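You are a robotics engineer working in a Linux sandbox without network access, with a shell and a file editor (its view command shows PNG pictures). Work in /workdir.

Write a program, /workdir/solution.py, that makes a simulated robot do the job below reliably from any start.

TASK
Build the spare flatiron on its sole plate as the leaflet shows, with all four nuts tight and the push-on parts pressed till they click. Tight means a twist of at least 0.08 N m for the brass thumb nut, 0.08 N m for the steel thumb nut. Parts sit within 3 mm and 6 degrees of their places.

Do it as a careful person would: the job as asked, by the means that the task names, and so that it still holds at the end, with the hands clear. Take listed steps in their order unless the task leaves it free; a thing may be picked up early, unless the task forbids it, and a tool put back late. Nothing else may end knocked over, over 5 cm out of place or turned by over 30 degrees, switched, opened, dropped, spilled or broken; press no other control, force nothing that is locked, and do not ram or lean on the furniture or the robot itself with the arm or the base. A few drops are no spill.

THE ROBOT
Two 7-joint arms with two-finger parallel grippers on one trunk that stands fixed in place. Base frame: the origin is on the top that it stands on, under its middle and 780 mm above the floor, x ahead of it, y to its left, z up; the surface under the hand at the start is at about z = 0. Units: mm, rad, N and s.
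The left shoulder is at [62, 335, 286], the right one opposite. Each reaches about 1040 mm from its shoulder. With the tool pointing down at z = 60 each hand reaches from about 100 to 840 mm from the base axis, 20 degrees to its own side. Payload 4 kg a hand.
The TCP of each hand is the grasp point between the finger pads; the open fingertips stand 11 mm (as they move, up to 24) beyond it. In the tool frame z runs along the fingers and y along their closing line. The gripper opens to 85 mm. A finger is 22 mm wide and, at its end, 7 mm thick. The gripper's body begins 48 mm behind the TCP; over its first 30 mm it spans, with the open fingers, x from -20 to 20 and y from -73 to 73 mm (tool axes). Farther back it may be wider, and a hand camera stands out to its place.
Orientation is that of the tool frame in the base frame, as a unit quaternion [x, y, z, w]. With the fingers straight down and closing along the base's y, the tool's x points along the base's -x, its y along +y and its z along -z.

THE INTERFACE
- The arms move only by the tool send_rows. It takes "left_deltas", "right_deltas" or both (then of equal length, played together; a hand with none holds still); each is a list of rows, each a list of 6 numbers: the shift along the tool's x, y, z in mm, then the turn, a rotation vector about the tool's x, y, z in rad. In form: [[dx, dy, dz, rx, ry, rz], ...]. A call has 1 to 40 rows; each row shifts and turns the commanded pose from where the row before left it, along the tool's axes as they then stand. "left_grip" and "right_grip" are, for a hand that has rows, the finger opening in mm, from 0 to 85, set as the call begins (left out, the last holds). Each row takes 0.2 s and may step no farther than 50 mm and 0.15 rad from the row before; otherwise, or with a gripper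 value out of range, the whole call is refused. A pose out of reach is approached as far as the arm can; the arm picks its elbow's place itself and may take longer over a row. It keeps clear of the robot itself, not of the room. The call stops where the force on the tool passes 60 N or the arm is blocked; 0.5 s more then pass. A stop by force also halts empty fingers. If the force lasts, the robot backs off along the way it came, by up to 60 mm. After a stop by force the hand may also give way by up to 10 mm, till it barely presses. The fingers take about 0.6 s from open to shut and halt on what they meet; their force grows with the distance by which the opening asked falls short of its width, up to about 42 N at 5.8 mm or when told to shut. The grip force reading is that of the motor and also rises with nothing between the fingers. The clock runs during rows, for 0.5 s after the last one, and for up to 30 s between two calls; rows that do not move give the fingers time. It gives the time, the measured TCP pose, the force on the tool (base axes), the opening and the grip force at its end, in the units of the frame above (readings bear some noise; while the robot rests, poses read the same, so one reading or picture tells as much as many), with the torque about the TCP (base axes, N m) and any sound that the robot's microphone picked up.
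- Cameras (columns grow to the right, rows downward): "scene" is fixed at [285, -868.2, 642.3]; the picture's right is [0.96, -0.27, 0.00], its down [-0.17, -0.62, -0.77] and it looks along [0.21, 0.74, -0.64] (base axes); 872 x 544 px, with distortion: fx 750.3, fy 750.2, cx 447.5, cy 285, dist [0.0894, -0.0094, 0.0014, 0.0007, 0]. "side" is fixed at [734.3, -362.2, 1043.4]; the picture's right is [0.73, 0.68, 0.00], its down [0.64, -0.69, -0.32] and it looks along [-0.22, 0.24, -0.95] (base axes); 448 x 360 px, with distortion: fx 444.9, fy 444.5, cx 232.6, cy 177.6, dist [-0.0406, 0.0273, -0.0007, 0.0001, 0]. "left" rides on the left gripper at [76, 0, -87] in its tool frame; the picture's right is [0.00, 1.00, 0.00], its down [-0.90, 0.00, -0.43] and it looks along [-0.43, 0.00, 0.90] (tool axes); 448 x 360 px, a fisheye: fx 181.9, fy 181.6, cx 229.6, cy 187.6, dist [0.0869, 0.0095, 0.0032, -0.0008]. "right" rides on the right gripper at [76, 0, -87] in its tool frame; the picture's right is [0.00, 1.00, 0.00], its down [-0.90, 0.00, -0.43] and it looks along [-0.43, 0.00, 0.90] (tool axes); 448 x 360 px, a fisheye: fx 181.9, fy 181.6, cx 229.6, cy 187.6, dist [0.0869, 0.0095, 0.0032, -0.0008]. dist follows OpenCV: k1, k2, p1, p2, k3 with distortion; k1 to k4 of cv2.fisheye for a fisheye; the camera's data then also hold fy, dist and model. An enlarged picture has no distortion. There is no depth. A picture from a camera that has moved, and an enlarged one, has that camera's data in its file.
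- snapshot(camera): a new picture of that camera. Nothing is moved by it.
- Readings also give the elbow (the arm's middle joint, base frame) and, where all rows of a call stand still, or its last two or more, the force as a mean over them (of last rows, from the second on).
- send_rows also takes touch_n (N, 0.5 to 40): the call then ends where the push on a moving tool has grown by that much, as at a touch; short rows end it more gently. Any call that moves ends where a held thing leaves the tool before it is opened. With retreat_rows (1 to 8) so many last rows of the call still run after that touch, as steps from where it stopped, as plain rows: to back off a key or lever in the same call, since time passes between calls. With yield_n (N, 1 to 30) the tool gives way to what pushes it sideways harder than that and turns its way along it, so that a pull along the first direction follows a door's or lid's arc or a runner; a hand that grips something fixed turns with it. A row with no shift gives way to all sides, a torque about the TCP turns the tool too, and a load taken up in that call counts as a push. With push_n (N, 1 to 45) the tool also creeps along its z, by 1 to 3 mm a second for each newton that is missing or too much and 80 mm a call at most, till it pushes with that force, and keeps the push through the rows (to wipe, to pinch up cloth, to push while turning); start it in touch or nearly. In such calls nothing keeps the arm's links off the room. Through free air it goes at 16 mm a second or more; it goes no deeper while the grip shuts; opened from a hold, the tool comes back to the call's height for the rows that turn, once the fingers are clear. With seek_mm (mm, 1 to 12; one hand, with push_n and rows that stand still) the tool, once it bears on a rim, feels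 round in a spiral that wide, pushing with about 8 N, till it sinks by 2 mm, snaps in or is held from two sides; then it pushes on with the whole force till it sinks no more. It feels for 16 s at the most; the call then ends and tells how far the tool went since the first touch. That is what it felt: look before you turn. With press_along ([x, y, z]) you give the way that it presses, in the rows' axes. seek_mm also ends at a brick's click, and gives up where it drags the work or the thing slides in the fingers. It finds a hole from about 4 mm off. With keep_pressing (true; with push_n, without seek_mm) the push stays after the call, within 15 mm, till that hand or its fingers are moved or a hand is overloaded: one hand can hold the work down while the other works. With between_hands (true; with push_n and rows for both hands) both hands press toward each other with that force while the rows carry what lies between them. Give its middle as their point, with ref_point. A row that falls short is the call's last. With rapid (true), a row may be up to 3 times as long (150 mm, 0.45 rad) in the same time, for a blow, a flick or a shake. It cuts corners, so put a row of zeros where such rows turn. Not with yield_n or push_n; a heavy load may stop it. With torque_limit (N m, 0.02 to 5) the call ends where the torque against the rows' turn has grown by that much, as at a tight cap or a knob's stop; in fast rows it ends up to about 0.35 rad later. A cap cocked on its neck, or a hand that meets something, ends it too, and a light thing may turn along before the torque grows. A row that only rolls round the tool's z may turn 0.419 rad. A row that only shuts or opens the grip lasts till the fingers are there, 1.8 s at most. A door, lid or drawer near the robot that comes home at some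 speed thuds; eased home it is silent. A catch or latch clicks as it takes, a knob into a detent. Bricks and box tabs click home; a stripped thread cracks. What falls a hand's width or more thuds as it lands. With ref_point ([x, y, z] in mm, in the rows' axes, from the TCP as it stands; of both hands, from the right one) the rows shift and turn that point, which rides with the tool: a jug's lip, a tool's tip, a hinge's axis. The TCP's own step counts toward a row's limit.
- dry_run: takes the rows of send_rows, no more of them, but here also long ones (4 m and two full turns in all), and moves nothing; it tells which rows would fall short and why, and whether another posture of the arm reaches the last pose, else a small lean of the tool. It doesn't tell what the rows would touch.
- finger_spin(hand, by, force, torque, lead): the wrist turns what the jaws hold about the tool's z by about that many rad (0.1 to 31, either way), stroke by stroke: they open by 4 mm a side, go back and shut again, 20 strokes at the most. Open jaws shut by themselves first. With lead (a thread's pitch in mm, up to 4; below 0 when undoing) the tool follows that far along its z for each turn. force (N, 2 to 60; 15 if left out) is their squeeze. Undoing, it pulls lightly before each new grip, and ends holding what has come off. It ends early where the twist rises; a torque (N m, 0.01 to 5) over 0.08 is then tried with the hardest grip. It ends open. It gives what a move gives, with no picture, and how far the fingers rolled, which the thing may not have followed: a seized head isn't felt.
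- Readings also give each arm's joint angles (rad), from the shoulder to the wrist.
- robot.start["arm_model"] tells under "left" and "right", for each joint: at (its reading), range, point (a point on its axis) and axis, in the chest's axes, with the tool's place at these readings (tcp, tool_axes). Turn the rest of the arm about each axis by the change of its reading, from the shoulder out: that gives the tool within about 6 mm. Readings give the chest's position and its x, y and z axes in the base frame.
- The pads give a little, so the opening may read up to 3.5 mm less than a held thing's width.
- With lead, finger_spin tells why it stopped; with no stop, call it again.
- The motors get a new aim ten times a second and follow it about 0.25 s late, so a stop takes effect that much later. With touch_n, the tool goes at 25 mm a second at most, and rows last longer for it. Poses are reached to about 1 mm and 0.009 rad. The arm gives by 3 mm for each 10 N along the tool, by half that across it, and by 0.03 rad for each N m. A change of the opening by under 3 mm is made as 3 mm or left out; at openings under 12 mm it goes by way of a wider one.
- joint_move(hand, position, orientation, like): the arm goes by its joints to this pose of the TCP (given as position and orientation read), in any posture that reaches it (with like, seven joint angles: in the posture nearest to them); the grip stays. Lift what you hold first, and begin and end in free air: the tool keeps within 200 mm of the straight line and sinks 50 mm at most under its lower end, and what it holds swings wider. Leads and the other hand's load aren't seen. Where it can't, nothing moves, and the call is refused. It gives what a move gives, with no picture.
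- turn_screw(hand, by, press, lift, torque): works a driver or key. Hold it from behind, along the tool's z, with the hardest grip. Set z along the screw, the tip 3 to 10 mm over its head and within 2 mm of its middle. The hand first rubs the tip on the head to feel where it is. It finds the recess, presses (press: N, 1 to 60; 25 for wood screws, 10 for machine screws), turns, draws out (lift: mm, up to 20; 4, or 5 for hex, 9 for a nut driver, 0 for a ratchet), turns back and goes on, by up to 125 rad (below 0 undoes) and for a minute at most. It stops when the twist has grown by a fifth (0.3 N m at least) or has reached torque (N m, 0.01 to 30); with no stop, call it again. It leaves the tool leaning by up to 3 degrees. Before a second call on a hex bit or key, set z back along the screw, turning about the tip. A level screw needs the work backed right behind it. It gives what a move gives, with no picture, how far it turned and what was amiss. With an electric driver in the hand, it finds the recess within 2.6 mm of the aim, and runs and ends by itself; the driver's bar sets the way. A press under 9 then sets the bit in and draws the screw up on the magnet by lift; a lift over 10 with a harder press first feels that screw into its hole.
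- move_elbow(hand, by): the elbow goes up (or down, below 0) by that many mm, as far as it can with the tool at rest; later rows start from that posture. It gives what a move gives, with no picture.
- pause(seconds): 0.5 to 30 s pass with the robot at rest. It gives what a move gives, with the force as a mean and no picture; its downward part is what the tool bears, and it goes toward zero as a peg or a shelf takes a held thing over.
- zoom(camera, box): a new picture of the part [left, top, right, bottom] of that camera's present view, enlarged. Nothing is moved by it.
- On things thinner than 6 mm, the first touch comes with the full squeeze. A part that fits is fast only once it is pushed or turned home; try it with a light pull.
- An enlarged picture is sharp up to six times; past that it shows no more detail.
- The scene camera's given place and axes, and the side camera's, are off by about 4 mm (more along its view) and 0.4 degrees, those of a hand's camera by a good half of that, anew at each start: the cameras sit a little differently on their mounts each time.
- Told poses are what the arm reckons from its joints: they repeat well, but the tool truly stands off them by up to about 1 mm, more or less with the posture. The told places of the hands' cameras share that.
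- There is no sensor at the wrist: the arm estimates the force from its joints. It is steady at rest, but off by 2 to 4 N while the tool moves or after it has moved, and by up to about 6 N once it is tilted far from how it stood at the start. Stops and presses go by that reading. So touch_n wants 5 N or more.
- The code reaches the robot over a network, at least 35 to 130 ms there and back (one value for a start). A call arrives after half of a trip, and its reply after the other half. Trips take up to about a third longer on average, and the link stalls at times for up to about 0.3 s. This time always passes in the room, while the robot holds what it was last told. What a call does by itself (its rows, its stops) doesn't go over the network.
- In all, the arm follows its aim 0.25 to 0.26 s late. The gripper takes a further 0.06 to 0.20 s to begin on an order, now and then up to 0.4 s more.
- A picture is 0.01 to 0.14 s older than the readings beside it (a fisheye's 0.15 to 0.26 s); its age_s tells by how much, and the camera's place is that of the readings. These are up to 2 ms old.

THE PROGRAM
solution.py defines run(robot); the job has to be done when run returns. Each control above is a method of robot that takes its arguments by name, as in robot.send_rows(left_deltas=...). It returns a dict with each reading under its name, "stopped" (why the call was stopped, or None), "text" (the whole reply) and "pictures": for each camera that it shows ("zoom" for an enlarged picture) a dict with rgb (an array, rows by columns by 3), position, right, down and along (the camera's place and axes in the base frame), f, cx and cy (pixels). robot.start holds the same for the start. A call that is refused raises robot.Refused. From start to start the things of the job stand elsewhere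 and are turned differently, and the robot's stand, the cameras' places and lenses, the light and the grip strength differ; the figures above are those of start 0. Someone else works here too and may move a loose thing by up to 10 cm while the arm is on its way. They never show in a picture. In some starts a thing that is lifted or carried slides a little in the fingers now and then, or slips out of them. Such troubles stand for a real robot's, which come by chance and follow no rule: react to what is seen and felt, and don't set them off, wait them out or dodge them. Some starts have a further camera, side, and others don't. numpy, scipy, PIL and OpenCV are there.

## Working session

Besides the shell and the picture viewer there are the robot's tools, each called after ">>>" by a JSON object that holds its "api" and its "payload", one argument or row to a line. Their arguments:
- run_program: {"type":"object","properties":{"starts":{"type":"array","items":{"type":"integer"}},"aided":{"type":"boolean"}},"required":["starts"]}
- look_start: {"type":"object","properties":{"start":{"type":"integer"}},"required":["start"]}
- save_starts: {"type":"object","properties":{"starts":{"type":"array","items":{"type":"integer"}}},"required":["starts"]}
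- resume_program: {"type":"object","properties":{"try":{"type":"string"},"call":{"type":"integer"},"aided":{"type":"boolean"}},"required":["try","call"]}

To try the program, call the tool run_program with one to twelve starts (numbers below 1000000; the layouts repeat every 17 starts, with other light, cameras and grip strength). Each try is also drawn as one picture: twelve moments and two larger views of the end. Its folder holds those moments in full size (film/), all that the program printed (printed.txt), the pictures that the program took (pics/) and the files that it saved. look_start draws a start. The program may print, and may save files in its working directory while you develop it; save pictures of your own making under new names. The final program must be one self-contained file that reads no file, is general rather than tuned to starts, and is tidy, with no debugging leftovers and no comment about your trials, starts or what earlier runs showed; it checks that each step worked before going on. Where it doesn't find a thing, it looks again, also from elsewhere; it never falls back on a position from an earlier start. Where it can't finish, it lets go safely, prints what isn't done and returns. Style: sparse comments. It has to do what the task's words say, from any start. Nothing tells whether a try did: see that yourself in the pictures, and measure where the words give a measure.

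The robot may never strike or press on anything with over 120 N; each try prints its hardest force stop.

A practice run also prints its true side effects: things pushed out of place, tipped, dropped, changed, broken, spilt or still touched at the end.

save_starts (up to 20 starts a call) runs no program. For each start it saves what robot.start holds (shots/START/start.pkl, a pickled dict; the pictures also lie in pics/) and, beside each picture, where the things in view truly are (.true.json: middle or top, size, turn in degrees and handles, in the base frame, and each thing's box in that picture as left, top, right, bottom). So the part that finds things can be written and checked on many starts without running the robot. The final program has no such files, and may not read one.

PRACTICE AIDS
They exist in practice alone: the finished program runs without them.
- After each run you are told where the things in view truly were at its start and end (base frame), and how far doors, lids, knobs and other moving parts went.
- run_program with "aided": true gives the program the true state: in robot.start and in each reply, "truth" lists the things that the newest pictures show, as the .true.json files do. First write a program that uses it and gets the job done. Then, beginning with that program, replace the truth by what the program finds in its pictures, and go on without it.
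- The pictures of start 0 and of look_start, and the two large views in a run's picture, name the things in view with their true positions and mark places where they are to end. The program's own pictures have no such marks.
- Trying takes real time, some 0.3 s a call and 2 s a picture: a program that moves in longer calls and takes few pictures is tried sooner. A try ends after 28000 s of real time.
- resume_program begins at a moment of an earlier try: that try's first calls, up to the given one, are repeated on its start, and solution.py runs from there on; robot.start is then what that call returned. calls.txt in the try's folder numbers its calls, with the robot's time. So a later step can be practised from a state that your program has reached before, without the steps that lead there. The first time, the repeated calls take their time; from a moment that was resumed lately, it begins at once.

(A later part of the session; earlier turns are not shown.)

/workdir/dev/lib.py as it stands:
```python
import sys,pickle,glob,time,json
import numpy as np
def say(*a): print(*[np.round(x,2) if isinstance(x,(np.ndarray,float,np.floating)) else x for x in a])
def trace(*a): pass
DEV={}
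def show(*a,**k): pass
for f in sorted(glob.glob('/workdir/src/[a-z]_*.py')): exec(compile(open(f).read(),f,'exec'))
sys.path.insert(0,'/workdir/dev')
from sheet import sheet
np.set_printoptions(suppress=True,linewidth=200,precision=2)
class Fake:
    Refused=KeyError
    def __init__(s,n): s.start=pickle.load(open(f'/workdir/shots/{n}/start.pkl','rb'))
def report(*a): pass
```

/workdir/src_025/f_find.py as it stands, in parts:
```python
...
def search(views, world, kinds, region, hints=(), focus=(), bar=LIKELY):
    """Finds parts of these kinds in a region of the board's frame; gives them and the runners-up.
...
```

```bash
cd /workdir && cat src/g_scout.py | head -190
```

```text
class Mover:
    """Takes the hands about, one at a time; held is the grasp in the active one."""

    def __init__(self, rig, world):
        self.rig, self.world, self.active, self.held = rig, world, None, None

    def park(self, arm):
        side = np.sign(arm.shoulder[1])
        T = pose(downward(side * 0.4), arm.shoulder + [290, side * 120, 65])
        if apart(arm.aim, T)[0] > 20:
            self.travel(arm, T)

    def take_over(self, arm):
        if arm is not self.active:
            for other in self.rig.arms:
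                if other is not arm:
                    self.park(other)
            self.active = arm

    def outline(self, *widths):
        """Balls that fill the hand at these openings and between them, and what it holds."""
        low, high = (4 * round(f(widths) / 4) for f in (min, max))
        balls = [gripper_balls(width, width) for width in {low, (low + high) / 2, high}]
        if self.held:
            points = carry(inv(self.held.inner), self.held.body.kind.balls[:, :3])
            balls.append(np.c_[points, np.ones(len(points))])
        return np.vstack(balls)

    @property
    def load(self):
        return [self.held.body] if self.held else []

    def travel(self, arm, goal, grip=None, still=0):
        """Takes the hand to the goal: straight if that is near and free, else over whatever lies between."""
        balls = self.outline(arm.width, arm.width if grip is None else grip)
        options = dict(grip=grip, step=24 if self.held else 45, still=still)
        poised = self.mind_elbow(arm)
        length, twist = apart(arm.aim, goal)
        if length < 140 and twist < 0.45:
            if self.world.clearance(between(arm.aim, goal, 0, 8), balls, self.load).min() > 4 and arm.can_follow([goal]):
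                return self.go(arm, goal, **options)
        if grip is not None and abs(grip - arm.width) > 3:
            raised = np.array([lifted(arm.aim, h) for h in range(0, 150, 10)])
            k = np.argmax(self.world.clearance(raised, balls) > 4)
            if k:
                self.go(arm, raised[k], step=20)
        posture = self.world.postures(arm, goal[None])[0][0]
        change = np.abs(posture - arm.reading('joint angles'))
        if abs(posture[1]) < 0.3:
            change[:3] *= 0.4
        ways = [self.glide, self.leap] if poised and (self.held or change.max() < 1.0) else [self.leap, self.glide]
        if not any(way(arm, goal, balls, **options) for way in ways):
            self.world.shunned.append((arm, goal, 3))
            raise NoWay('the arm found no way')

    def glide(self, arm, goal, balls, still=0, **options):
        """Goes by rows, in stretches: the elbow sinks as the hand turns, and is raised again between them."""
        for path in self.world.route(arm, goal, balls, self.load, options['step']):
            if arm.can_follow(path):
                twist = sum(apart(A, B)[1] for A, B in zip(path, path[1:]))
                *first, last = np.array_split(np.array(path), int(twist / 1.7) + 1)
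                for stretch in first:
                    self.go(arm, *stretch, **options)
                    if not self.mind_elbow(arm):
                        return False
                self.go(arm, *last, still=still, **options)
                return True
        return False

    def leap(self, arm, goal, balls, still, **options):
        """Goes up, across by the joints, and down again."""
        height = 60 + max(carry(b.pose, b.shape.corners)[:, 2].max() for b in self.world.bodies if b not in self.load)
        start, end = (self.world.perch(arm, lifted(T, max(0, height - (carry(T, balls[:, :3])[:, 2] - balls[:, 3]).min())))
                      for T in (arm.aim, goal))
        return (self.glide(arm, start, balls, **options)
                and arm.swing_to(end, self.world.postures(arm, goal[None])[0][0])
                and self.glide(arm, goal, balls, still=still, **options))

    def mind_elbow(self, arm):
        """Raises the elbow if it has sunk; tells whether it then stands about as high as it should."""
        height = self.world.postures(arm, arm.aim[None])[2][0, 2]
        arm.raise_elbow(height)
        return arm.reading('elbow')[2] > height - 160

    def holding(self):
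        return self.held is not None and self.active.width > max(self.held.hold.width - 9, self.held.hold.width / 2)

    def go(self, arm, *poses, **options):
        reply = arm.move(*poses, **options)
        if self.held and not self.holding():
            raise Trouble('the part left the fingers')
        if reply['stopped'] or apart(arm.pose, poses[-1])[0] > 6:
            raise Trouble(reply['stopped'] or 'the hand fell short')

    def vantage(self, arm, hover, offsets, width):
        """Of the poses at these offsets (hand's axes) from the hover, those that the hand can take."""
        poses = np.array([lifted(T, max(0, hover[2, 3] - T[2, 3])) for T in (hover @ shift(*o) for o in offsets)])
        free = self.world.clearance(poses, self.outline(width), self.load)
        return poses[(self.world.postures(arm, poses)[1] > 0) & (free > 5)]


class Scout(Mover):
    """Keeps track of the board with its jig, the iron as far as it is built, and the loose parts."""

    def __init__(self, rig):
        super().__init__(rig, World(rig.arms, sight_board(rig)))
        self.sole, self.jig = Body(SOLE, self.world.board.pose @ SOLE_PLACE), Body(JIG, self.world.board.pose)
        self.iron, self.leads, self.gains, self.surveys, self.misses = [self.sole], [], np.ones(3), 0, []
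        self.world.bodies = self.fixed

    def prepare(self):
        """Calibrates each hand's camera, over the board if the fingers do not stand out where the hand is."""
        for arm in self.rig.arms:
            if not arm.calibrate():
                self.take_over(arm)
                self.travel(arm, pose(downward(0), carry(self.world.board.pose, (0, -30, 220))))
                if not arm.calibrate():
                    raise Hopeless(f'the {arm.side} camera does not show the fingers')

    @property
    def fixed(self):
        return [self.jig, *self.iron]

    @property
    def loose(self):
        return [body for body in self.world.bodies if body not in self.fixed]

    def screens(self, *but):
        return [(BOARD.shape, self.world.board.pose, -1)] + [(b.shape, b.pose, 0.3) for b in self.world.bodies if b not in but]

    def look(self, arm, point, radius):
        view = arm.look(point, radius)
        if view:
            view.gains = self.gains
        return [view] if view else []

    def plan_stereo(self, point, distance, axis):
        """An arm and two poses that show the point from well apart, and from along the axis; rather ones not yet tried."""
        leans = [turn(turn(Z, a) @ X, tilt) for tilt in (0.15, 0.35, 0.55) for a in HEADINGS[::2]]
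        poses = np.array([pose(L @ downward(a), point) for L in leans for a in HEADINGS[::2]]) @ shift(-20, 0, -distance)
        rays = unit((poses @ MOUNT)[:, :3, 3] - point)
        sight = np.concatenate([point + rays[:, None] * np.arange(30, 150, 10)[:, None], np.full((len(rays), 12, 1), 12)], -1)
        worth = self.world.clearance(None, sight, cap=0) / 5 - 3 * np.arccos(rays[:, 2]) ** 2
        worth += 6 * np.minimum(np.abs(rays @ axis), 0.62) - 99 * (self.world.clearance(poses, gripper_balls(85, 0), cap=20) < 15)
        pairs = 6 * np.minimum(np.arccos(np.clip(rays @ rays.T, -1, 1)), 0.8)
        pairs -= 0.5 * np.arccos(np.clip(poses[:, :3, 0] @ poses[:, :3, 0].T, -1, 1))
        options = []
        for arm in self.rig.arms:
            merit = self.world.postures(arm, poses)[1]
            merit = np.where(merit > 0, 2 * merit, -99) + worth - self.world.shunning(arm, poses, 0.4 * distance)
            way = np.array([0.3 * twist + length / 500 for length, twist in (apart(arm.aim, T) for T in poses)])
            total = pairs + merit + (merit - way)[:, None] + 0.6 * (arm is self.active) + 0.6 * (arm is self.rig.arms[0])
            options.append((total.max(), arm, poses[list(np.unravel_index(total.argmax(), total.shape))]))
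        return max(options, key=lambda o: o[0])

    def stereo(self, point, radius, distance, axis=(0, 0, 0)):
        """Two enlarged pictures of the place, or none."""
        for _ in range(4):
            merit, arm, poses = self.plan_stereo(point, distance, axis)
            if merit < -50:
                distance += 40
                continue
            self.take_over(arm)
            try:
                views = []
                for T in poses:
                    self.travel(arm, T, grip=85, still=3)
                    views += self.look(arm, point, radius)
                    self.world.shunned.append((arm, T, 0.7))
                return views
            except NoWay:
                continue
        return []

    def survey(self):
        """Looks over the board and round it; each time with other, and more, views."""
        world, views, more = self.world, [], min(self.surveys, 2)
        self.surveys += 1
        low, high = -BOARD_HALF - [70 + 50 * more, 65], BOARD_HALF + [70 + 50 * more, 20]
        for i, x in enumerate(np.linspace(low[0] + 110, high[0] - 110, 4 + more)):
            for y in np.linspace(high[1] - 110 + 25 * more, low[1] + 115 - 25 * more, 2 + (more > 0))[::(-1) ** i]:
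                views += self.stereo(carry(world.board.pose, (x, y, 0)), 125, 235)
        fits = [fit(BOARD.shape, T, views, (20, 14, 10, 7, 4, 3, 2, 1, 1), [20, 20, 0.3, 1e-4, 1e-4, 0.03])
                for T in [world.board.pose, self.sole.pose @ inv(SOLE_PLACE)][:self.surveys]]
        score, T = max(((support(BOARD.shape, T, views), T) for T in fits), key=lambda f: f[0])
        if score < 0.3:
            raise Trouble('the board is not where it was')
        self.displace([world.board, self.jig] + [world.behind, self.sole] * (self.surveys == 1), T @ inv(world.board.pose))
```

```bash
cd /workdir && export OMP_NUM_THREADS=1 OPENBLAS_NUM_THREADS=1 && python3 dev/v.py 025_start57 4 0.85 "[42,50,52,53,68]" n
```

```text
12
```

View /workdir/pics/s.png

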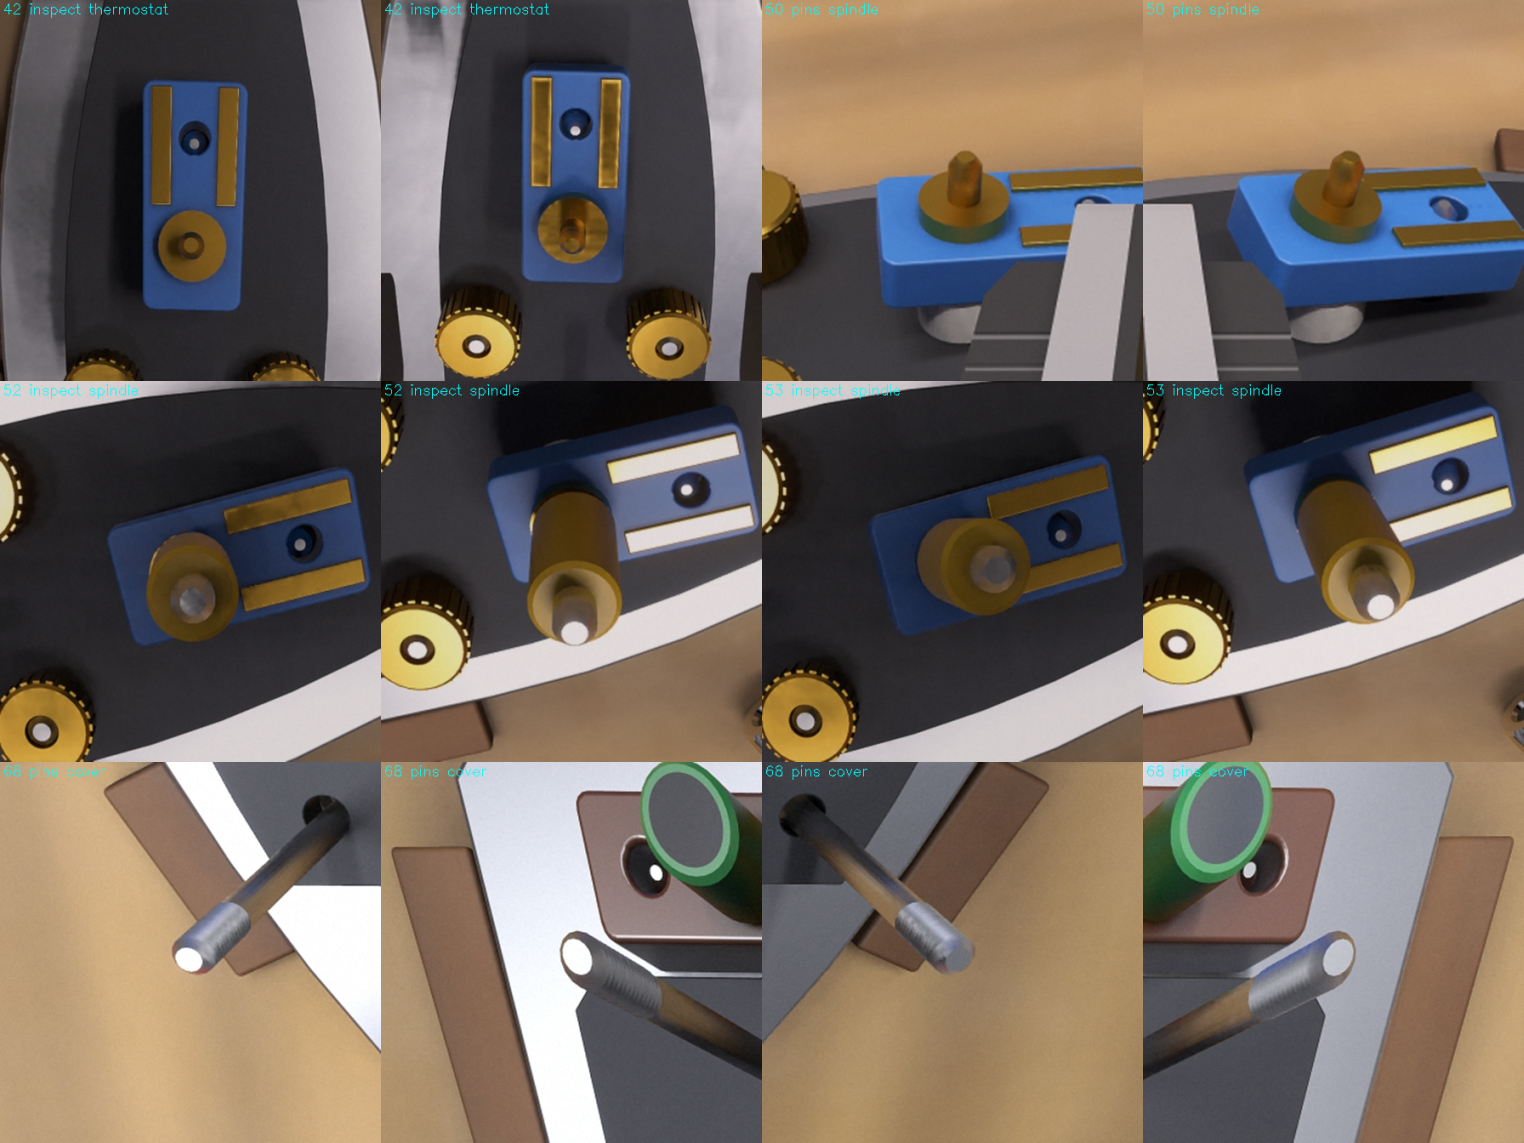

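```bash
cd /workdir && sed -n '747,758p' runs/025_start57/trace.txt | cut -c1-330; sed -n '100,262p' src/h_job.py
```

```text
747 1323.6 real 3008 cpu 264 zoom {'camera': 'right', 'box': [198, 165, 255, 222]} -> None None None None None None {}
748 1323.6 real 3009 cpu 265 dry_run {'right_deltas': '1 rows'} -> None None None None None None {'every row is in reach': ''}
749 1325.5 real 3011 cpu 265 send_rows {'right_deltas': '4 rows', 'right_grip': 9.0} -> None [478.7, -24.8, 146.9] [0.2, 0.1, -0.8] 9.7 [0.592, 0.642, -0.058, 1.491, 0.038, 1.009, 1.44] [271.9, -194.0, 623.1] {}
750 1327.3 real 3012 cpu 265 send_rows {'right_deltas': '6 rows'} -> None [478.1, -25.0, 109.1] [1.0, -0.6, 0.6] 9.7 [0.609, 0.693, -0.03, 1.531, 0.021, 0.92, 1.445] [283.9, -181.0, 609.1] {}
751 1329.5 real 3017 cpu 265 send_rows {'right_deltas': '8 rows', 'touch_n': 6} -> stopped in row 8 (right hand): the force on the tool changed by as much as was asked; the commanded pose now lies on the row's line, as far along as the tool got [479.2, -24.1, 94.0] [0.6, 1.3, 0.6] 9.7 [0.607, 0.719, -0.033, 1.539, 0.024, 0.887, 
752 1330.8 real 3023 cpu 265 send_rows {'right_deltas': '3 rows', 'right_grip': 0.0} -> None [478.4, -24.0, 95.2] [1.9, 1.8, 1.5] 5.7 [0.613, 0.71, -0.03, 1.552, 0.028, 0.874, 1.436] [288.0, -177.0, 604.9] {}
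753 1332.4 real 3029 cpu 265 send_rows {'right_deltas': '5 rows'} -> None [478.4, -24.2, 95.0] [1.3, 1.9, 8.4] 5.7 [0.611, 0.709, -0.031, 1.557, 0.03, 0.867, 1.436] [287.1, -177.1, 604.9] {}
754 1334.2 real 3038 cpu 265 send_rows {'right_deltas': '6 rows'} -> None [478.4, -24.0, 94.8] [1.1, 0.9, 14.6] 5.7 [0.613, 0.709, -0.031, 1.56, 0.03, 0.862, 1.435] [286.9, -176.9, 606.0] {}
755 1336.4 real 3048 cpu 265 send_rows {'right_deltas': '8 rows'} -> None [478.4, -24.2, 93.4] [0.3, 0.0, 27.0] 5.7 [0.611, 0.705, -0.033, 1.571, 0.031, 0.846, 1.435] [287.0, -177.9, 605.9] {'heard': 'snap'}
756 1338.2 real 3056 cpu 265 send_rows {'right_deltas': '6 rows'} -> None [478.2, -24.5, 93.8] [0.4, 1.1, 1.5] 5.7 [0.609, 0.714, -0.035, 1.552, 0.033, 0.873, 1.433] [289.0, -177.0, 603.9] {}
757 1339.7 real 3063 cpu 265 send_rows {'right_deltas': '4 rows', 'right_grip': 16.0} -> None [478.3, -24.4, 93.7] [0.2, 1.1, 0.7] 15.9 [0.609, 0.714, -0.035, 1.552, 0.033, 0.873, 1.433] [289.0, -177.0, 603.9] {}
758 1341.1 real 3066 cpu 265 send_rows {'right_deltas': '4 rows'} -> None [478.6, -24.6, 126.7] [0.1, 0.4, 0.0] 15.9 [0.597, 0.67, -0.047, 1.51, 0.033, 0.963, 1.445] [279.0, -187.8, 616.1] {}
        if grasp:
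            return grasp, True
        now, poor = at_rest(body.kind, body.pose[:3, :3])[2, 2], None
        for R in sorted(rests(body.kind), key=lambda R: -R[2, 2]):
            grasp = self.plan_move(body, R) if R[2, 2] > now - 0.1 else None
            if grasp and grasp.merit > 2.3 and not (poor and body.handled and R[2, 2] < now + 0.1):
                return grasp, False
            poor = poor or grasp
        return poor, False

    # Picking and putting down

    def hover(self, grasp):
        depth = (carry(inv(grasp.inner), grasp.body.shape.corners)[:, 2]).min()
        return backed(grasp.pose, np.clip(tip(grasp.hold.width) - depth + 14, 30, 65))

    def measure(self, grasp, first):
        """Brings the hand over the part and fits its pose anew; at first, the handle's both ways round."""
        body, screens = grasp.body, self.screens(grasp.body)
        views = self.views_from(grasp.arm, body, self.hover(grasp), grasp.opening)
        guesses = [Body(body.kind, body.pose @ pose(turn(Z, a))) for a in [0, np.pi][:1 + (first and body.kind is HANDLE)]]
        fits = [judged(body.kind, refined(guess, views, screens, self.world.floors, 6), views, screens) for guess in guesses]
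        found = max(fits, key=lambda b: b.evidence)
        say('measure', body.kind.name, found.middle - body.middle, np.degrees(rotvec(found.pose[:3, :3] @ body.pose[:3, :3].T)), [round(b.score, 2) for b in fits], np.degrees(found.tilt))  #dev
        show('pick ' + body.kind.name, views, [(body, found.pose)], screens)  #dev
        if found.score < POSSIBLE:
            raise Trouble('the part is not where it was')
        body.pose = found.pose

    def pick(self, grasp):
        arm, body, hold = grasp.arm, grasp.body, grasp.hold
        self.travel(arm, self.hover(grasp), grip=grasp.opening, still=1)
        self.go(arm, backed(grasp.pose, 25), step=20)
        for force in (8, 12):
            arm.move(grasp.pose, step=5, touch_n=force)
            if apart(arm.pose, grasp.pose)[0] < 2:
                arm.grip(0)
                break
        say('grip', arm.width, arm.reading('finger_force'), arm.reading('contact_force'), (inv(grasp.pose) @ arm.pose)[:3, 3])  #dev
        if not -5.5 < arm.width - hold.width < 3.5:
            arm.grip(grasp.opening)
            arm.move(self.hover(grasp), step=15)
            raise Trouble('the fingers did not close on the part')
        held = inv(arm.pose) @ body.pose
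        line = held[:3, :3] @ hold.line if hold.line is not None else unit(Y - held[:3, 2] * held[1, 2])
        R = swing(line * np.sign(line[1]), Y) @ held[:3, :3]
        grasp.inner = inv(pose(R, carry(held, hold.middle) * [1, 0, 1] - R @ hold.middle))
        self.held = grasp

    def check_hold(self):
        """Fits the part's pose in the hand; tells whether it still sits as it was taken."""
        grasp = self.held
        arm, body, was, pivot = grasp.arm, grasp.body, inv(grasp.inner), grasp.hold.middle
        views = self.observe(arm, body.kind, arm.pose @ was)
        for view in views:
            view.camera, view.screens = arm.mount, [(view.screens[0][0], np.eye(4), 0.6)]
        fits = [fit(body.shape, was, views, reaches + (2, 1.5, 1, 0.7, 0.5, 0.5), spread, pivot=pivot)
                for reaches, spread in (((), [0.6, 0.3, 0.4, 0.006, 0.02, 0.006]), ((7, 5, 4, 3), [2, 0.3, 2, 0.006, 0.15, 0.006]))]
        scores = [support(body.shape, T, views) for T in fits]
        slid = scores[1] > scores[0] + 0.12
        T = fits[int(slid)]
        for F, s in zip(fits, scores): say('  held', carry(F, pivot) - carry(was, pivot), np.degrees(rotvec(F[:3, :3] @ was[:3, :3].T)), s, arm.width)  #dev
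        show('held ' + body.kind.name, views, [(body, T)])  #dev
        if max(scores) > 0.3:
            grasp.inner = inv(T)
        distance, twist = apart(T @ shift(*pivot), was @ shift(*pivot))
        return max(scores) > 0.3 and distance < 2 and twist < 0.09

    def let_go(self):
        grasp, self.held = self.held, None
        grasp.body.pose = grasp.arm.pose @ inv(grasp.inner)
        grasp.arm.move(grip=grasp.opening, still=2)
        self.go(grasp.arm, self.hover(grasp), step=15)

    def put_down(self):
        grasp = self.held
        arm, body = grasp.arm, grasp.body
        self.travel(arm, lifted(grasp.goal, 20) @ grasp.inner, still=3)
        self.check_hold()
        target = lifted(grasp.goal, -4) @ grasp.inner
        self.go(arm, lifted(target, 18), step=10)
        for force in (6, 9):
            arm.move(target, step=3, touch_n=force)
            if arm.pose[2, 3] < target[2, 3] + 7:
                break
        say('put down', (arm.pose @ inv(grasp.inner) - grasp.goal)[:3, 3], arm.reading('contact_force'))  #dev
        self.let_go()
        place = np.r_[body.middle[:2], self.world.floor(body.middle)]
        body.pose = resting(body.kind, at_rest(body.kind, body.pose[:3, :3]), place)
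        body.sure, body.handled = False, True

    def set_aside(self):
        """Puts the held part down at a free place, upright if that can be done."""
        grasp, options = self.held, [(-20, self.held.body.pose)]
        for R in rests(grasp.body.kind):
            merit, goal = self.world.best_goal(grasp.arm, grasp, self.spare_goals(grasp.body, R), 30)
            options.append((merit + 5 * R[2, 2], goal))
        grasp.goal = max(options, key=lambda o: o[0])[1]
        self.put_down()

    def drag(self, body):
        """Draws a part that cannot be grasped toward free room, with the shut fingertips on its top."""
        world, ways = self.world, np.c_[np.cos(HEADINGS), np.sin(HEADINGS), 0 * HEADINGS]
        places, corners = body.middle + 15 * ways, carry(body.pose, body.shape.corners)
        walls = [b for b in world.bodies if b is not body] + [world.board] * int(world.floor(body.middle) < world.floors[1])
        room = np.min([b.shape.distance(carry(inv(b.pose), places)) for b in walls], 0)
        room -= 99 * (carry(inv(world.board.pose), places)[:, 1] < -BOARD_HALF[1] - 18)
        top, options = corners[corners[:, 2] > corners[:, 2].max() - 0.5].mean(0), []
        for k, flip, lean in product(np.argsort(-room)[:7], (0, np.pi), (0, 0.25, -0.25, 0.5, -0.5)):
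            R = turn(ways[k], lean) @ downward(HEADINGS[k] + flip)
            edge = R @ [0, -PAD_THICK * np.sign(R[2, 1].round(3)), tip(0)]
            stroke = np.array([pose(R, top - edge + d * ways[k]) for d in (-6, 9, 24)])
            if world.clearance(stroke, gripper_balls(0, 0), [body]).min() > 1.5:
                eases = [(world.postures(arm, stroke)[1].min(), arm) for arm in self.rig.arms]
                options += [(room[k] + 2 * ease - 2 * abs(lean), arm, stroke) for ease, arm in eases if ease > 0]
        merit, arm, (start, _, end) = max(options, key=lambda o: o[0], default=(-1, None, [None] * 3))
        if merit < 0:
            raise Trouble('there is no way to grasp it')
        self.take_over(arm)
        self.travel(arm, lifted(start, 40), grip=0, still=3)
        self.go(arm, lifted(start, 8), step=10, still=2)
        arm.move(lifted(start, -3), step=1.5, touch_n=5)
        end = lifted(end, arm.pose[2, 3] - start[2, 3] - 0.7)
        say('drag', (arm.pose - start)[:3, 3], (end - start)[:3, 3], arm.reading('contact_force'))  #dev
        arm.move(end, step=2.5, still=2, loaded=True)
        self.go(arm, lifted(end, 30), step=8)
        body.pose, body.sure, body.handled = moved(body.pose, (end - start)[:3, 3] * [0.5, 0.5, 0]), False, True

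    def realign(self):
        """Looks whether the iron still stands where it did; if not, all is looked over anew."""
        top = [self.sole, *(b for b in self.built.values() if b.kind in (ELEMENT, PLATE, COVER, DECK))][-1]
        views, fits = self.stereo(top.middle, 140, 230), []
        for k, T in enumerate((top.pose, slid(top, views))):
            screens = [(b.shape, T @ inv(top.pose) @ b.pose, 0.3) for b in self.iron if b is not top]
            T = fit(top.shape, T, views, (4, 3, 2, 1.5, 1, 1), [3, 3, 0.3, 1e-4, 1e-4, 0.03], screens=screens)
            fits.append((support(top.shape, T, views, screens) - 0.1 * k, T))
        score, T = max(fits, key=lambda f: f[0])
        distance, twist = apart(T, top.pose)
        say('realign', top.kind.name, [round(f[0], 2) for f in fits], distance, twist)  #dev
        show('realign', views, [(top, T)])  #dev
        if score > 0.3 and distance + 100 * twist > 3:
            self.displace(self.iron, T @ inv(top.pose))
        if score < 0.3 or distance + 100 * twist > 6:
            self.survey()

    def recover(self, body):
        """Gets the hand empty and clear, and looks afresh at the iron and round where the part was last."""
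        arm = self.active or self.rig.arms[0]
        arm.move(grip=None if self.held else arm.width + 8, still=5)
        if self.held and not self.holding():
            body.pose, self.held = arm.pose @ inv(self.held.inner), None
            body.pose[2, 3] -= body.middle[2] - self.world.floors[1] - 15
        arm.move(lifted(arm.aim, np.clip(260 - arm.aim[2, 3], 0, 60)), step=10, touch_n=20)
        if self.held:
            self.set_aside()
        self.realign()
        if body and body not in self.iron:
            self.forget([body])
            self.look_round(body.middle, body.kind, [body])

    # Seating

    def sight_pins(self, pins, hover, screens):
```

```bash
cd /workdir && sed -n '186,300p' src/g_scout.py; sed -n '85,280p' src/d_arm.py
```

```text
                for T in [world.board.pose, self.sole.pose @ inv(SOLE_PLACE)][:self.surveys]]
        score, T = max(((support(BOARD.shape, T, views), T) for T in fits), key=lambda f: f[0])
        if score < 0.3:
            raise Trouble('the board is not where it was')
        self.displace([world.board, self.jig] + [world.behind, self.sole] * (self.surveys == 1), T @ inv(world.board.pose))
        self.gains = balance(views, T)
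        for view in views:
            view.gains = self.gains
        say('survey', T[:3, 3], np.degrees(heading(T[:3, 0])), support(BOARD.shape, T, views), support(SOLE.shape, self.sole.pose, views), self.gains * 255)  #dev
        world.bodies, self.leads = self.fixed, []
        self.review(views, (low, high), self.lacking(self.fixed))

    @staticmethod
    def displace(bodies, change):
        for body in bodies:
            body.pose = change @ body.pose

    @staticmethod
    def lacking(bodies):
        return list(Counter(step.kind for step in LEAFLET.values()) - Counter(body.kind for body in bodies))

    def square(self, point, half):
        middle = carry(inv(self.world.board.pose), point)[:2]
        return middle - half, middle + half

    def forget(self, bodies):
        self.world.bodies, self.leads = ([b for b in known if b not in bodies] for known in (self.world.bodies, self.leads))

    def review(self, views, region, kinds, hints=(), focus=(), bar=LIKELY):
        """Adds the parts of these kinds that the views show."""
        found, leads = search(views, self.world, list(dict.fromkeys(kinds)), region, hints, focus, bar)
        self.world.bodies += found
        self.leads += [] if focus else leads
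        for body in found:
            body.sure = body.kind.large
        report('close' if focus else 'review', found, leads, views, self.screens(*found), hints)  #dev
        return found

    def look_round(self, point, kind, hints=()):
        """Renews what is known to lie within a hand's length of the point, seeking this kind of part and all lost ones."""
        views = self.stereo(point, 140, 230)
        if len(views) < 2:
            return
        hints = list(hints)
        for body in self.loose + self.leads:
            if np.linalg.norm(body.middle - point) < 125 and len(showing(views, body.middle, 5)) == 2:
                screens = self.screens(body)
                if body.kind is kind or body in self.loose and GONE > judged(
                        body.kind, refined(body, views, screens, self.world.floors, 3), views, screens).score:
                    hints.append(body)
        self.forget(hints)
        self.review(views, self.square(point, 135), [kind, *self.lacking(self.world.bodies)], hints)
        for body in hints:
            body.sure = False
            self.leads += [body] * all(overlap(body, other) < 0.1 for other in self.loose + self.leads if other.kind is body.kind)

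    def examine(self, body, bar):
        """Makes sure from close by what lies where the body was seen, and which way round; tells whether it is such a part."""
        point, lying = body.middle, body.kind.socket and abs(body.pose[2, 2]) < 0.7
        views = self.stereo(point, 50, 97, body.pose[:3, 2] * bool(lying))
        rivals = [b for b in self.loose + self.leads
                  if not b.sure and (np.linalg.norm(b.middle - point) < 12 or overlap(b, body) > 0.1)]
        self.forget(rivals)
        if len(views) < 2:
            return False
        others = [] if body.handled else self.lacking(b for b in self.world.bodies if b.sure or b in self.fixed)
        found = self.review(views, self.square(point, 45), [body.kind, *others], rivals, [point], bar)
        for part in [part for part in found if np.linalg.norm(part.middle - point) < 20]:
            wrong = upside_down(part, views) if part.kind.socket else part.kind is SPACER and part.tilt > np.pi / 2
            part.sure = wrong is not None
            if wrong:
                part.pose = flipped(part.kind, part.pose)
        return any(part.kind is body.kind for part in found)

    def missed(self, body):
        return sum(np.linalg.norm(body.middle - point) < 12 for point in self.misses)

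    def find(self, kind, seat, near):
        """A loose part of this kind, as seen from close by: one at the seat, or else rather one near the given point."""
        def at_seat(b):
            return b in self.loose and np.linalg.norm((b.middle - seat)[:2]) < 6

        for k, renew in enumerate([None, self.survey, partial(self.look_round, self.sole.middle, kind), self.survey, self.survey]):
            if renew:
                renew()
            for _ in range(8):
                options = [b for b in self.loose + self.leads if b.kind is kind and (b.sure or at_seat(b) or self.missed(b) < k + 2)]
                if not options:
                    break
                body = max(options, key=lambda b: (at_seat(b), b.sure, b in self.loose, b.score - 0.1 * self.missed(b)
                                                   + 0.1 * (np.linalg.norm(b.middle - near) < 90)))
                if body.sure:
                    return body
                known = body in self.loose
                if kind.large or not self.examine(body, LIKELY - 0.02 * k):
                    self.forget([body])
                    self.misses.append(body.middle)
                    if known or kind.large:
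                        self.look_round(body.middle, kind, [body])
        raise Hopeless(f'no {kind.name} is to be seen')


def sight_board(rig):
    """The board's rough pose, from all cameras; the hands draw aside if it does not show."""
    pictures = rig.robot.start['pictures']
    for _ in range(3):
        T = find_board([View(picture, told_camera(picture)) for picture in pictures.values()])
        if T is not None:
            return T
        for arm in rig.arms:
            arm.move(moved(arm.aim, (0, 60 * np.sign(arm.shoulder[1]), 40)), still=3)
        pictures = {name: rig.call('snapshot', camera=name)['pictures'][name] for name in pictures}
    raise Hopeless('the board is not to be seen')
            d = np.linalg.solve(J.T @ (J * w[:, None]) + np.diag(prior), J.T @ (w * gaps) - prior * gone)
        gone += d
    return weight.sum() / max(len(weight), 100), moved(MOUNT, gone[:3], gone[3:])


def zyz(R, bend):
    """Angles about z, y and z that make up R; bend picks the sign of the middle one."""
    return (np.arctan2(bend * R[..., 1, 2], bend * R[..., 0, 2]), bend * np.arccos(np.clip(R[..., 2, 2], -1, 1)),
            np.arctan2(bend * R[..., 2, 1], -bend * R[..., 2, 0]))


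class Rig:
    """The robot's calls and its latest readings."""

    def __init__(self, robot):
        self.robot, self.now, self.clicks = robot, robot.start, 0
        self.arms = [Arm(self, side) for side in ('right', 'left')]

    def call(self, name, **args):
        reply = getattr(self.robot, name)(**args)
        trace(name, args, reply)  #dev
        if 'left_position' in reply:
            self.now = reply
        self.clicks += sum(str(reply.get('heard')).count(word) for word in ('snap', 'click'))
        return reply


class Arm:
    def __init__(self, rig, side):
        self.rig, self.side = rig, side
        start, model = rig.now, rig.now['arm_model'][side]
        joints = np.array(model['point'])
        self.chest = np.array(start['chest axes']).T
        self.shoulder = start['chest position'] + self.chest @ [*joints[0, :2], joints[1, 2]]
        links = np.diff([*joints[1::2], model['tcp']], axis=0)
        self.upper, self.fore, self.hand = np.linalg.norm(links, axis=1)
        self.senses = np.ones(7)
        self.senses[::2] = np.sign(np.sum(np.array(model['axis'])[::2] * [Z, *links], 1))
        self.limits = np.array(model['range'])
        self.aim, self.mount, self.lens = self.pose, MOUNT, start['pictures'][side]

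    def reading(self, name):
        return np.array(self.rig.now[f'{self.side}_{name}'])

    @property
    def pose(self):
        return pose(Rotation.from_quat(self.reading('orientation')).as_matrix(), self.reading('position'))

    @property
    def width(self):
        return float(self.reading('width'))

    def solve(self, poses, swivels=SWIVELS):
        """For each pose, swivel and wrist bend: joint angles, their room to the limits, and the elbow and wrist."""
        R = (self.chest.T @ poses[:, :3, :3])[:, None]
        wrist = ((poses[:, :3, 3] - self.shoulder) @ self.chest)[:, None] - self.hand * R[..., 2]
        d = np.linalg.norm(wrist, axis=-1, keepdims=True)
        line = wrist / d
        across = unit(np.cross(Z, line))
        along = np.minimum((self.upper ** 2 - self.fore ** 2 + d * d) / (2 * d), self.upper - 0.01)
        s = np.asarray(swivels)[..., None]
        elbow = along * line + np.sqrt(self.upper ** 2 - along ** 2) * (np.cos(s) * np.cross(line, across) + np.sin(s) * across)
        u, f = unit(elbow), unit(wrist - elbow)
        n = unit(np.cross(u, f))
        upper, fore = (np.stack([np.cross(n, v), n, v], -1) for v in (u, f))
        a1, a2, a3 = zyz(upper, np.where(upper[..., 2, 0] < 0, 1, -1))
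        a4 = np.arccos(np.clip(np.sum(u * f, -1), -1, 1))
        rest = np.swapaxes(fore, -1, -2) @ R @ turn(Z, np.pi)
        q = np.concatenate([np.stack([a1, a2, a3, a4, a5, a6, a7], -1) * self.senses
                            for a5, a6, a7 in (zyz(rest, 1), zyz(rest, -1))], 1)
        room = np.minimum(q - self.limits[:, 0], self.limits[:, 1] - q).min(-1)
        room = np.minimum(room, np.tile(a4, 2) - 0.2)
        room = np.where(d[..., 0] < self.upper + self.fore, room, -1)
        elbow, wrist = (np.tile(np.broadcast_to(v, u.shape), (1, 2, 1)) @ self.chest.T + self.shoulder for v in (elbow, wrist))
        return q, room, elbow, wrist

    def rows(self, poses, step):
        rows, A = [], self.aim
        for B in poses:
            w, d = rotvec(A[:3, :3].T @ B[:3, :3]), B[:3, 3] - A[:3, 3]
            n = max(1, int(np.ceil(max(np.linalg.norm(d) / step, np.linalg.norm(w) / 0.145) - 1e-6)))
            rows += [[*map(float, d @ A[:3, :3] @ turn(w * i / n) / n), *map(float, w / n)] for i in range(n)]
            A = B
        return rows

    def can_follow(self, poses):
        """Whether the arm, as it stands, can go along these poses."""
        rows, A = [], self.aim
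        for B in thinned(np.array(poses), 14):
            rows.append([*map(float, (B[:3, 3] - A[:3, 3]) @ A[:3, :3]), *map(float, rotvec(A[:3, :3].T @ B[:3, :3]))])
            A = B
        return 'short' not in self.rig.call('dry_run', **{f'{self.side}_deltas': rows})['text']

    def move(self, *poses, grip=None, step=45.0, still=0, loaded=False, **options):
        rows = self.rows(poses, step) + [[0.0] * 6] * still
        if grip is not None:
            options[f'{self.side}_grip'] = float(np.clip(grip, 0, 85))
        pieces = int(np.ceil(len(rows) / 40))
        for k in range(pieces):
            piece = rows[k * len(rows) // pieces:(k + 1) * len(rows) // pieces]
            reply = self.rig.call('send_rows', **{f'{self.side}_deltas': piece}, **options)
            if reply['stopped']:
                break
        self.aim = poses[-1] if poses else self.aim
        if reply['stopped'] or not loaded:
            self.follow(reply['stopped'] or 'push_n' in options)
        return reply

    def follow(self, lost=False):
        """Keep the reckoning of the commanded pose in step with the readings."""
        now = self.pose
        distance, twist = apart(self.aim, now)
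        share = 1 if lost or distance > 2 or twist > 0.03 else 0.3
        self.aim = moved(self.aim, share * (now - self.aim)[:3, 3], share * rotvec(now[:3, :3] @ self.aim[:3, :3].T))

    def grip(self, width):
        return self.move(grip=width, still=1)

    def press(self, forces):
        """Pushes down with each force in turn till something clicks, steering against the arm's outward bending."""
        rest, zero, tips = self.aim, self.reading('contact_force'), (0, 0, tip(self.width))
        spot, load, give, clicks = carry(self.pose, tips), np.zeros(3), 0.33, self.rig.clicks
        slant = -0.24 * unit((rest[:3, 3] - self.shoulder) * [1, 1, 0]) - Z
        for force in forces:
            depth = np.clip((force - load[2]) * give, 0, 8)
            steer = (0.15 * load + 0.8 * (spot - carry(self.pose, tips))) * [1, 1, 0]
            reply = self.move(moved(self.aim, depth * slant + steer), step=1.5, still=2, loaded=True)
            load = self.reading('contact_force') - zero
            say('  press', force, load, (self.aim - rest)[:3, 3], (self.pose - rest)[:3, 3], self.width, 'tips', carry(self.pose, tips) - spot)  #dev
            if self.rig.clicks > clicks or reply['stopped'] or self.pose[2, 3] < rest[2, 3] - 12:
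                break
            if load[2] > 8:
                give = np.clip((self.aim - self.pose)[2, 3] / -load[2], 0.15, 0.55)
        self.move(pose(rest[:3, :3], np.r_[rest[:2, 3], self.pose[2, 3]]), step=4, still=1)

    def roll(self, start, by, rate, grip):
        """From the start pose, turns the hand about its own axis once the fingers have moved; gives how far."""
        n = int(np.ceil(abs(by) / rate))
        rows = [[0.0] * 6] + self.rows([start], 5) + [[0.0] * 5 + [float(by / n)]] * n
        reply = self.rig.call('send_rows', **{f'{self.side}_deltas': rows, f'{self.side}_grip': float(grip)})
        self.aim = start @ pose(turn(Z, by))
        self.follow(reply['stopped'])
        if reply['stopped']:
            raise Trouble(reply['stopped'])
        return by + wrap(rotvec(start[:3, :3].T @ self.pose[:3, :3])[2] - by)

    def raise_elbow(self, height):
        sag = height - self.reading('elbow')[2]
        if sag > 30:
            self.rig.call('move_elbow', hand=self.side, by=float(sag))
            self.follow()

    def swing_to(self, T, like):
        """Goes by the joints, in a posture like the given one or else in any; tells whether it got there."""
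        place = dict(position=T[:3, 3].tolist(), orientation=Rotation.from_matrix(T[:3, :3]).as_quat().tolist())
        for posture in (dict(like=like.tolist()), {}):
            try:
                self.rig.call('joint_move', hand=self.side, **place, **posture)
            except self.rig.robot.Refused as error:
                say('REFUSED', self.side, self.reading('position'), self.reading('joint angles'), T[:3, 3], posture and like, error)  #dev
                continue
            self.aim = T
            self.follow()
            return apart(T, self.pose)[0] < 10
        return False

    def look(self, point, radius):
        """An enlarged picture of what lies round the point, or None if it is out of view."""
        lens = View(self.lens, self.pose @ self.mount)
        middle, half = lens.project(point), max(radius / lens.grain(point), 16)
        if not lens.inside(middle, 8) or angle(point - lens.eye, lens.camera[:3, 2]) > 1.05:
            return None
        box = np.clip(np.r_[middle - half, middle + half], 0, np.tile(lens.rgb.shape[1::-1], 2))
        picture = self.rig.call('zoom', camera=self.side, box=[int(round(b)) for b in box])['pictures']['zoom']
        tool = pose(Rotation.from_matrix((told_camera(picture) @ inv(MOUNT))[:3, :3]).as_matrix(), self.reading('position'))
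        view = View(picture, tool @ self.mount, [(finger_screen(round(self.width)), tool, 0.6)])
        view.tool, view.subject = tool, point
        view.width, view.side = self.width, self.side  #dev
        return view

    def calibrate(self):
        """Finds where the camera sits on the hand, from pictures of the fingers."""
        shots = []
        for width in (85, 55, 25):
            self.move(grip=width, still=5)
            for side in (1, -1):
                view = self.look(carry(self.pose, [0, side * (width / 2 + 3), tip(width) - 12]), 24)
                view.screens = []
                shots.append((view, pads(width)))
        guesses = product(np.linspace(-7.5, 7.5, 7), (-5, 0, 5), [0])
        score, self.mount = max((fit_mount(shots, MOUNT[:3, :3] @ guess) for guess in guesses), key=lambda f: f[0])
        say('calibration', self.side, (self.mount - MOUNT)[:3, 3], score)  #dev
        return score > 0.5
```

```bash
cd /workdir && export OMP_NUM_THREADS=1 OPENBLAS_NUM_THREADS=1 && python3 - <<'E'
import glob,re
for f in sorted(glob.glob('runs/02[345]_*/log.txt')):
    step=None; d={}
    for l in open(f):
        m=re.search(r'===== (.*) real',l)
        if m: step=m.group(1)
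        m=re.search(r'\] touch \[(.*?)\]',l)
        if m: d.setdefault(step,[]).append(float(m.group(1).split()[2]))
    print(f[5:-8],{k:v for k,v in d.items() if len(v)>1})
print()
for f in sorted(glob.glob('runs/02[345]_*/log.txt')):
    step=None; out=[]
    for l in open(f):
        m=re.search(r'===== (.*) real',l)
        if m: step=m.group(1)
        if step=='spindle':
            m=re.search(r'\] inspect \[(.*?)\] \[(.*?)\] (.*)',l)
            if m: out.append('%.1f/%s'%(sum(float(x)**2 for x in m.group(2).split()[:2])**.5,m.group(3)))
            if '] top' in l: out.append('pinch' if 'True' in l else 'top')
    print(f[5:-8],*out)
E
grep -n "droop" src/*.py; sed -n '/^class Kind/,/^class Step/p' src/b_parts.py | head -120
```

```text
023_start18 {}
023_start19 {'left brass nut': [9.23, 8.93, 5.63], 'thermostat': [0.1, -0.1]}
023_start20 {}
023_start22 {'left brass nut': [9.58, 9.58, 5.89], 'deck': [17.42, -0.4]}
023_start23 {'left brass nut': [8.62, 5.42]}
023_start25 {}
023_start26 {'rear steel nut': [8.25, 8.05]}
023_start28 {}
023_start29 {'right brass nut': [8.67, 5.17]}
023_start30 {}
023_start32 {'front steel nut': [8.36, 5.36]}
023_start33 {'thermostat': [0.38, 0.07]}
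024_start17 {}
024_start21 {}
024_start23 {}
024_start24 {'right brass nut': [8.35, 5.25]}
024_start26 {}
024_start27 {'rear steel nut': [8.28, 5.19]}
024_start30 {'handle': [9.77, 1.87]}
024_start31 {'rear steel nut': [8.31, 5.21]}
024_start35 {}
024_start37 {}
024_start43 {}
024_start45 {'knob': [7.73, 7.43, 7.81, 7.91, 2.16]}
025_start46 {'front steel nut': [9.04, 6.24]}
025_start47 {}
025_start48 {}
025_start49 {}
025_start50 {}
025_start51 {'rear steel nut': [8.32, 4.92]}
025_start52 {'front steel nut': [8.29, 5.29]}
025_start53 {'rear steel nut': [8.38, 8.28, 5.24]}
025_start54 {}
025_start55 {}
025_start56 {}
025_start57 {'cover': [28.07, 26.08, 26.86, 25.54, 19.96, 18.47]}

023_start18 0.3/0.9
023_start19 0.4/0.86
023_start20 0.3/0.87
023_start22 0.4/0.91
023_start23 0.3/0.87 top 0.8/0.89 top 0.7/0.89
023_start25 0.5/0.74
023_start26 1.0/0.79 top 1.3/0.69 top 0.8/0.81
023_start28 0.4/0.9
023_start29 0.9/0.69
023_start30 0.2/0.81 top 0.5/0.89 top 0.6/0.79
023_start32 0.4/0.89
023_start33 0.5/0.78
024_start17 0.3/0.85 top 0.4/0.9
024_start21 0.5/0.89 top 0.4/0.91
024_start23 0.6/0.88 top 0.5/0.91
024_start24 0.5/0.9 pinch 0.3/0.88
024_start26 1.0/0.88 top 0.4/0.84
024_start27 0.5/0.89 pinch 0.1/0.89
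024_start30 0.2/0.88 pinch 0.3/0.89
024_start31 0.5/0.9 top 0.6/0.89
024_start35
024_start37
024_start43 0.1/0.86 top 0.6/0.9
024_start45 0.6/0.86 pinch 0.2/0.9
025_start46 0.7/0.9
025_start47 1.0/0.91
025_start48 0.5/0.89
025_start49 0.1/0.68 pinch 0.1/0.87
025_start50 0.3/0.88 pinch 0.2/0.9
025_start51 0.5/0.9
025_start52 0.6/0.82
025_start53 0.5/0.91
025_start54 0.2/0.86 pinch 0.6/0.88
025_start55 1.4/0.87 pinch 0.7/0.9
025_start56 1.3/0.87
025_start57 0.6/0.88 pinch 2.5/0.4
src/b_parts.py:131:    droop: how far it may hang over on its pins till the next part weighs it down.
src/b_parts.py:134:    def __init__(self, name, shape, holds, fit='loose', turns=0, socket=0.0, droop=0.0):
src/b_parts.py:136:        self.fit, self.turns, self.socket, self.droop = fit, turns, socket, droop
src/b_parts.py:156:                  [Hold(Y, 18, (-3, 0, 0), (17, 0, 8)), Hold(X, 38, (8, -7, 0), (8, 7, 8))], turns=1, droop=0.1)
src/f_find.py:286:    lean, fits = 1e-4 + body.kind.droop / 2, []
src/f_find.py:289:        for droop in {0, body.kind.droop}:
src/f_find.py:290:            T = moved(body.pose @ pose(turn(Y, droop)), offset)
src/h_job.py:340:        lean = angle(T[:3, 2], Z) - 1.5 * body.kind.droop
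src/h_job.py:362:        lean = 1e-3 if body.kind.fit == 'screw' else 0.02 + body.kind.droop / 3
src/h_job.py:363:        hanging = pose(seat[:3, :3] @ turn(Y, body.kind.droop), body.pose[:3, 3])
class Kind:
    """fit: 'loose', 'push' or 'screw'. turns: how many ways round it goes on (0: any).

    socket: the radius of the rim that tells the underside, where both ends have the same outline.
    droop: how far it may hang over on its pins till the next part weighs it down.
    """

    def __init__(self, name, shape, holds, fit='loose', turns=0, socket=0.0, droop=0.0):
        self.name, self.shape, self.holds = name, shape, holds
        self.fit, self.turns, self.socket, self.droop = fit, turns, socket, droop
        low, high = shape.bounds
        self.middle, self.size = (low + high) / 2, high - low
        self.radius = np.linalg.norm(shape.corners - self.middle, axis=1).max()
        self.large = bool(self.radius > 40)
        points = np.vstack([shape.corners, shape.skin[:, :3]])
        self.balls = np.c_[points, np.zeros(len(points))][well_spread(points, 120 if self.large else 40)]


SOLE = Kind('sole plate', make_sole(), [], turns=1)
BOARD = Kind('board', Shape(4).prism(oblong(*BOARD_HALF, 0.1, 1), -BOARD_THICKNESS, 0, 'wood'), [], turns=2)
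JIG = Kind('fittings', make_fittings(), [], turns=1)
ELEMENT = Kind('heating element', with_holes(Shape(1.2).prism(PLATE_LINE, 0, 4, 'beige'), 4, PLATE_HOLES),
               [Hold(Y, 56, (-33, 0, 0), (-13, 0, 4))], turns=1)
PLATE = Kind('pressure plate', with_holes(Shape(1.2).prism(PLATE_LINE, 0, 7, 'black'), 7, PLATE_HOLES),
             [Hold(Y, 56, (-33, 0, 0), (-13, 0, 7))], turns=1)
BRASS = Kind('brass nut', make_nut(8, 10, 'brass'), round_holds(8, 0.5, 9.5, 10), 'screw', socket=3.85)
STEEL = Kind('steel nut', make_nut(8.5, 12, 'metal'), round_holds(8.5, 0.5, 11.5, 12), 'screw', socket=3.85)
SPACER = Kind('spacer', drum(7.1, 8, 'white', 3.55, 3.55), round_holds(7, 0.5, 7.5, 8))
THERMOSTAT = Kind('thermostat', make_thermostat(),
                  [Hold(Y, 18, (-3, 0, 0), (17, 0, 8)), Hold(X, 38, (8, -7, 0), (8, 7, 8))], turns=1, droop=0.1)
SPINDLE = Kind('spindle', with_pin(drum(6, 23, 'yellow'), 0, 0, 2.8, 23, 30, 'metal'),
               round_holds(6, 0.5, 22.5, 30, 2), 'push')
BLOCK = Kind('terminal block', make_block(),
             [Hold(Y, 42, (-6, 0, 0), (6, 0, 12)), Hold(X, 16, (0, -10, 0), (0, 10, 12))], turns=2)
FUSE = Kind('fuse', drum(6, 13.6, 'green', bottom=3.1).lathe([(4.4, 12), (4.4, 14)]),
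            round_holds(6, 0.5, 13.5, 14), 'push', socket=3.1)
COVER = Kind('cover', make_cover(), [Hold(Y, 58, (-33, 0, 34), (-13, 0, 40))], turns=1)
DECK = Kind('deck', with_holes(Shape(1.2).prism(DECK_LINE, 0, 9, 'red'), 9, [(56, 0, 3.45), (-56, 0, 3.45), (0, 0, 7.1)]),
            [Hold(Y, 58, (-33, 0, 0), (-13, 0, 9))], turns=1)
KNOB = Kind('knob', drum(17.9, 12, 'black'), round_holds(18, 0.5, 11.5, 12), 'push', socket=4.0)
HANDLE = Kind('handle', make_handle(),
              [Hold(Y, 24, (-10, 0, 49), (10, 0, 59)), Hold(Z, 20, (-10, -7, 54), (10, 7, 54)),
               Hold(X, 26.4, (56, 0, 0), (56, 0, 14)), Hold(X, 26.4, (-56, 0, 0), (-56, 0, 14))], 'push', turns=1)
BULB = Kind('bulb', make_bulb(), round_holds(6, 0.5, 11.6, 17.2, 2), 'push')
SLEEVE = Kind('cord sleeve', make_sleeve(), round_holds(8, 0.5, 13.2, 37.1, 4), 'push')
CAP = Kind('lamp cap', drum(9.77, 24.1, 'orange', bottom=7.85, bevel=0.7), round_holds(9.7, 0.5, 23.5, 24), 'push', socket=7.85)


class Step:
```

```bash
cd /workdir && export OMP_NUM_THREADS=1 OPENBLAS_NUM_THREADS=1 && python3 dev/v.py 025_start57 4 0.85 "[71,79,80,81]"
```

```text
10
```

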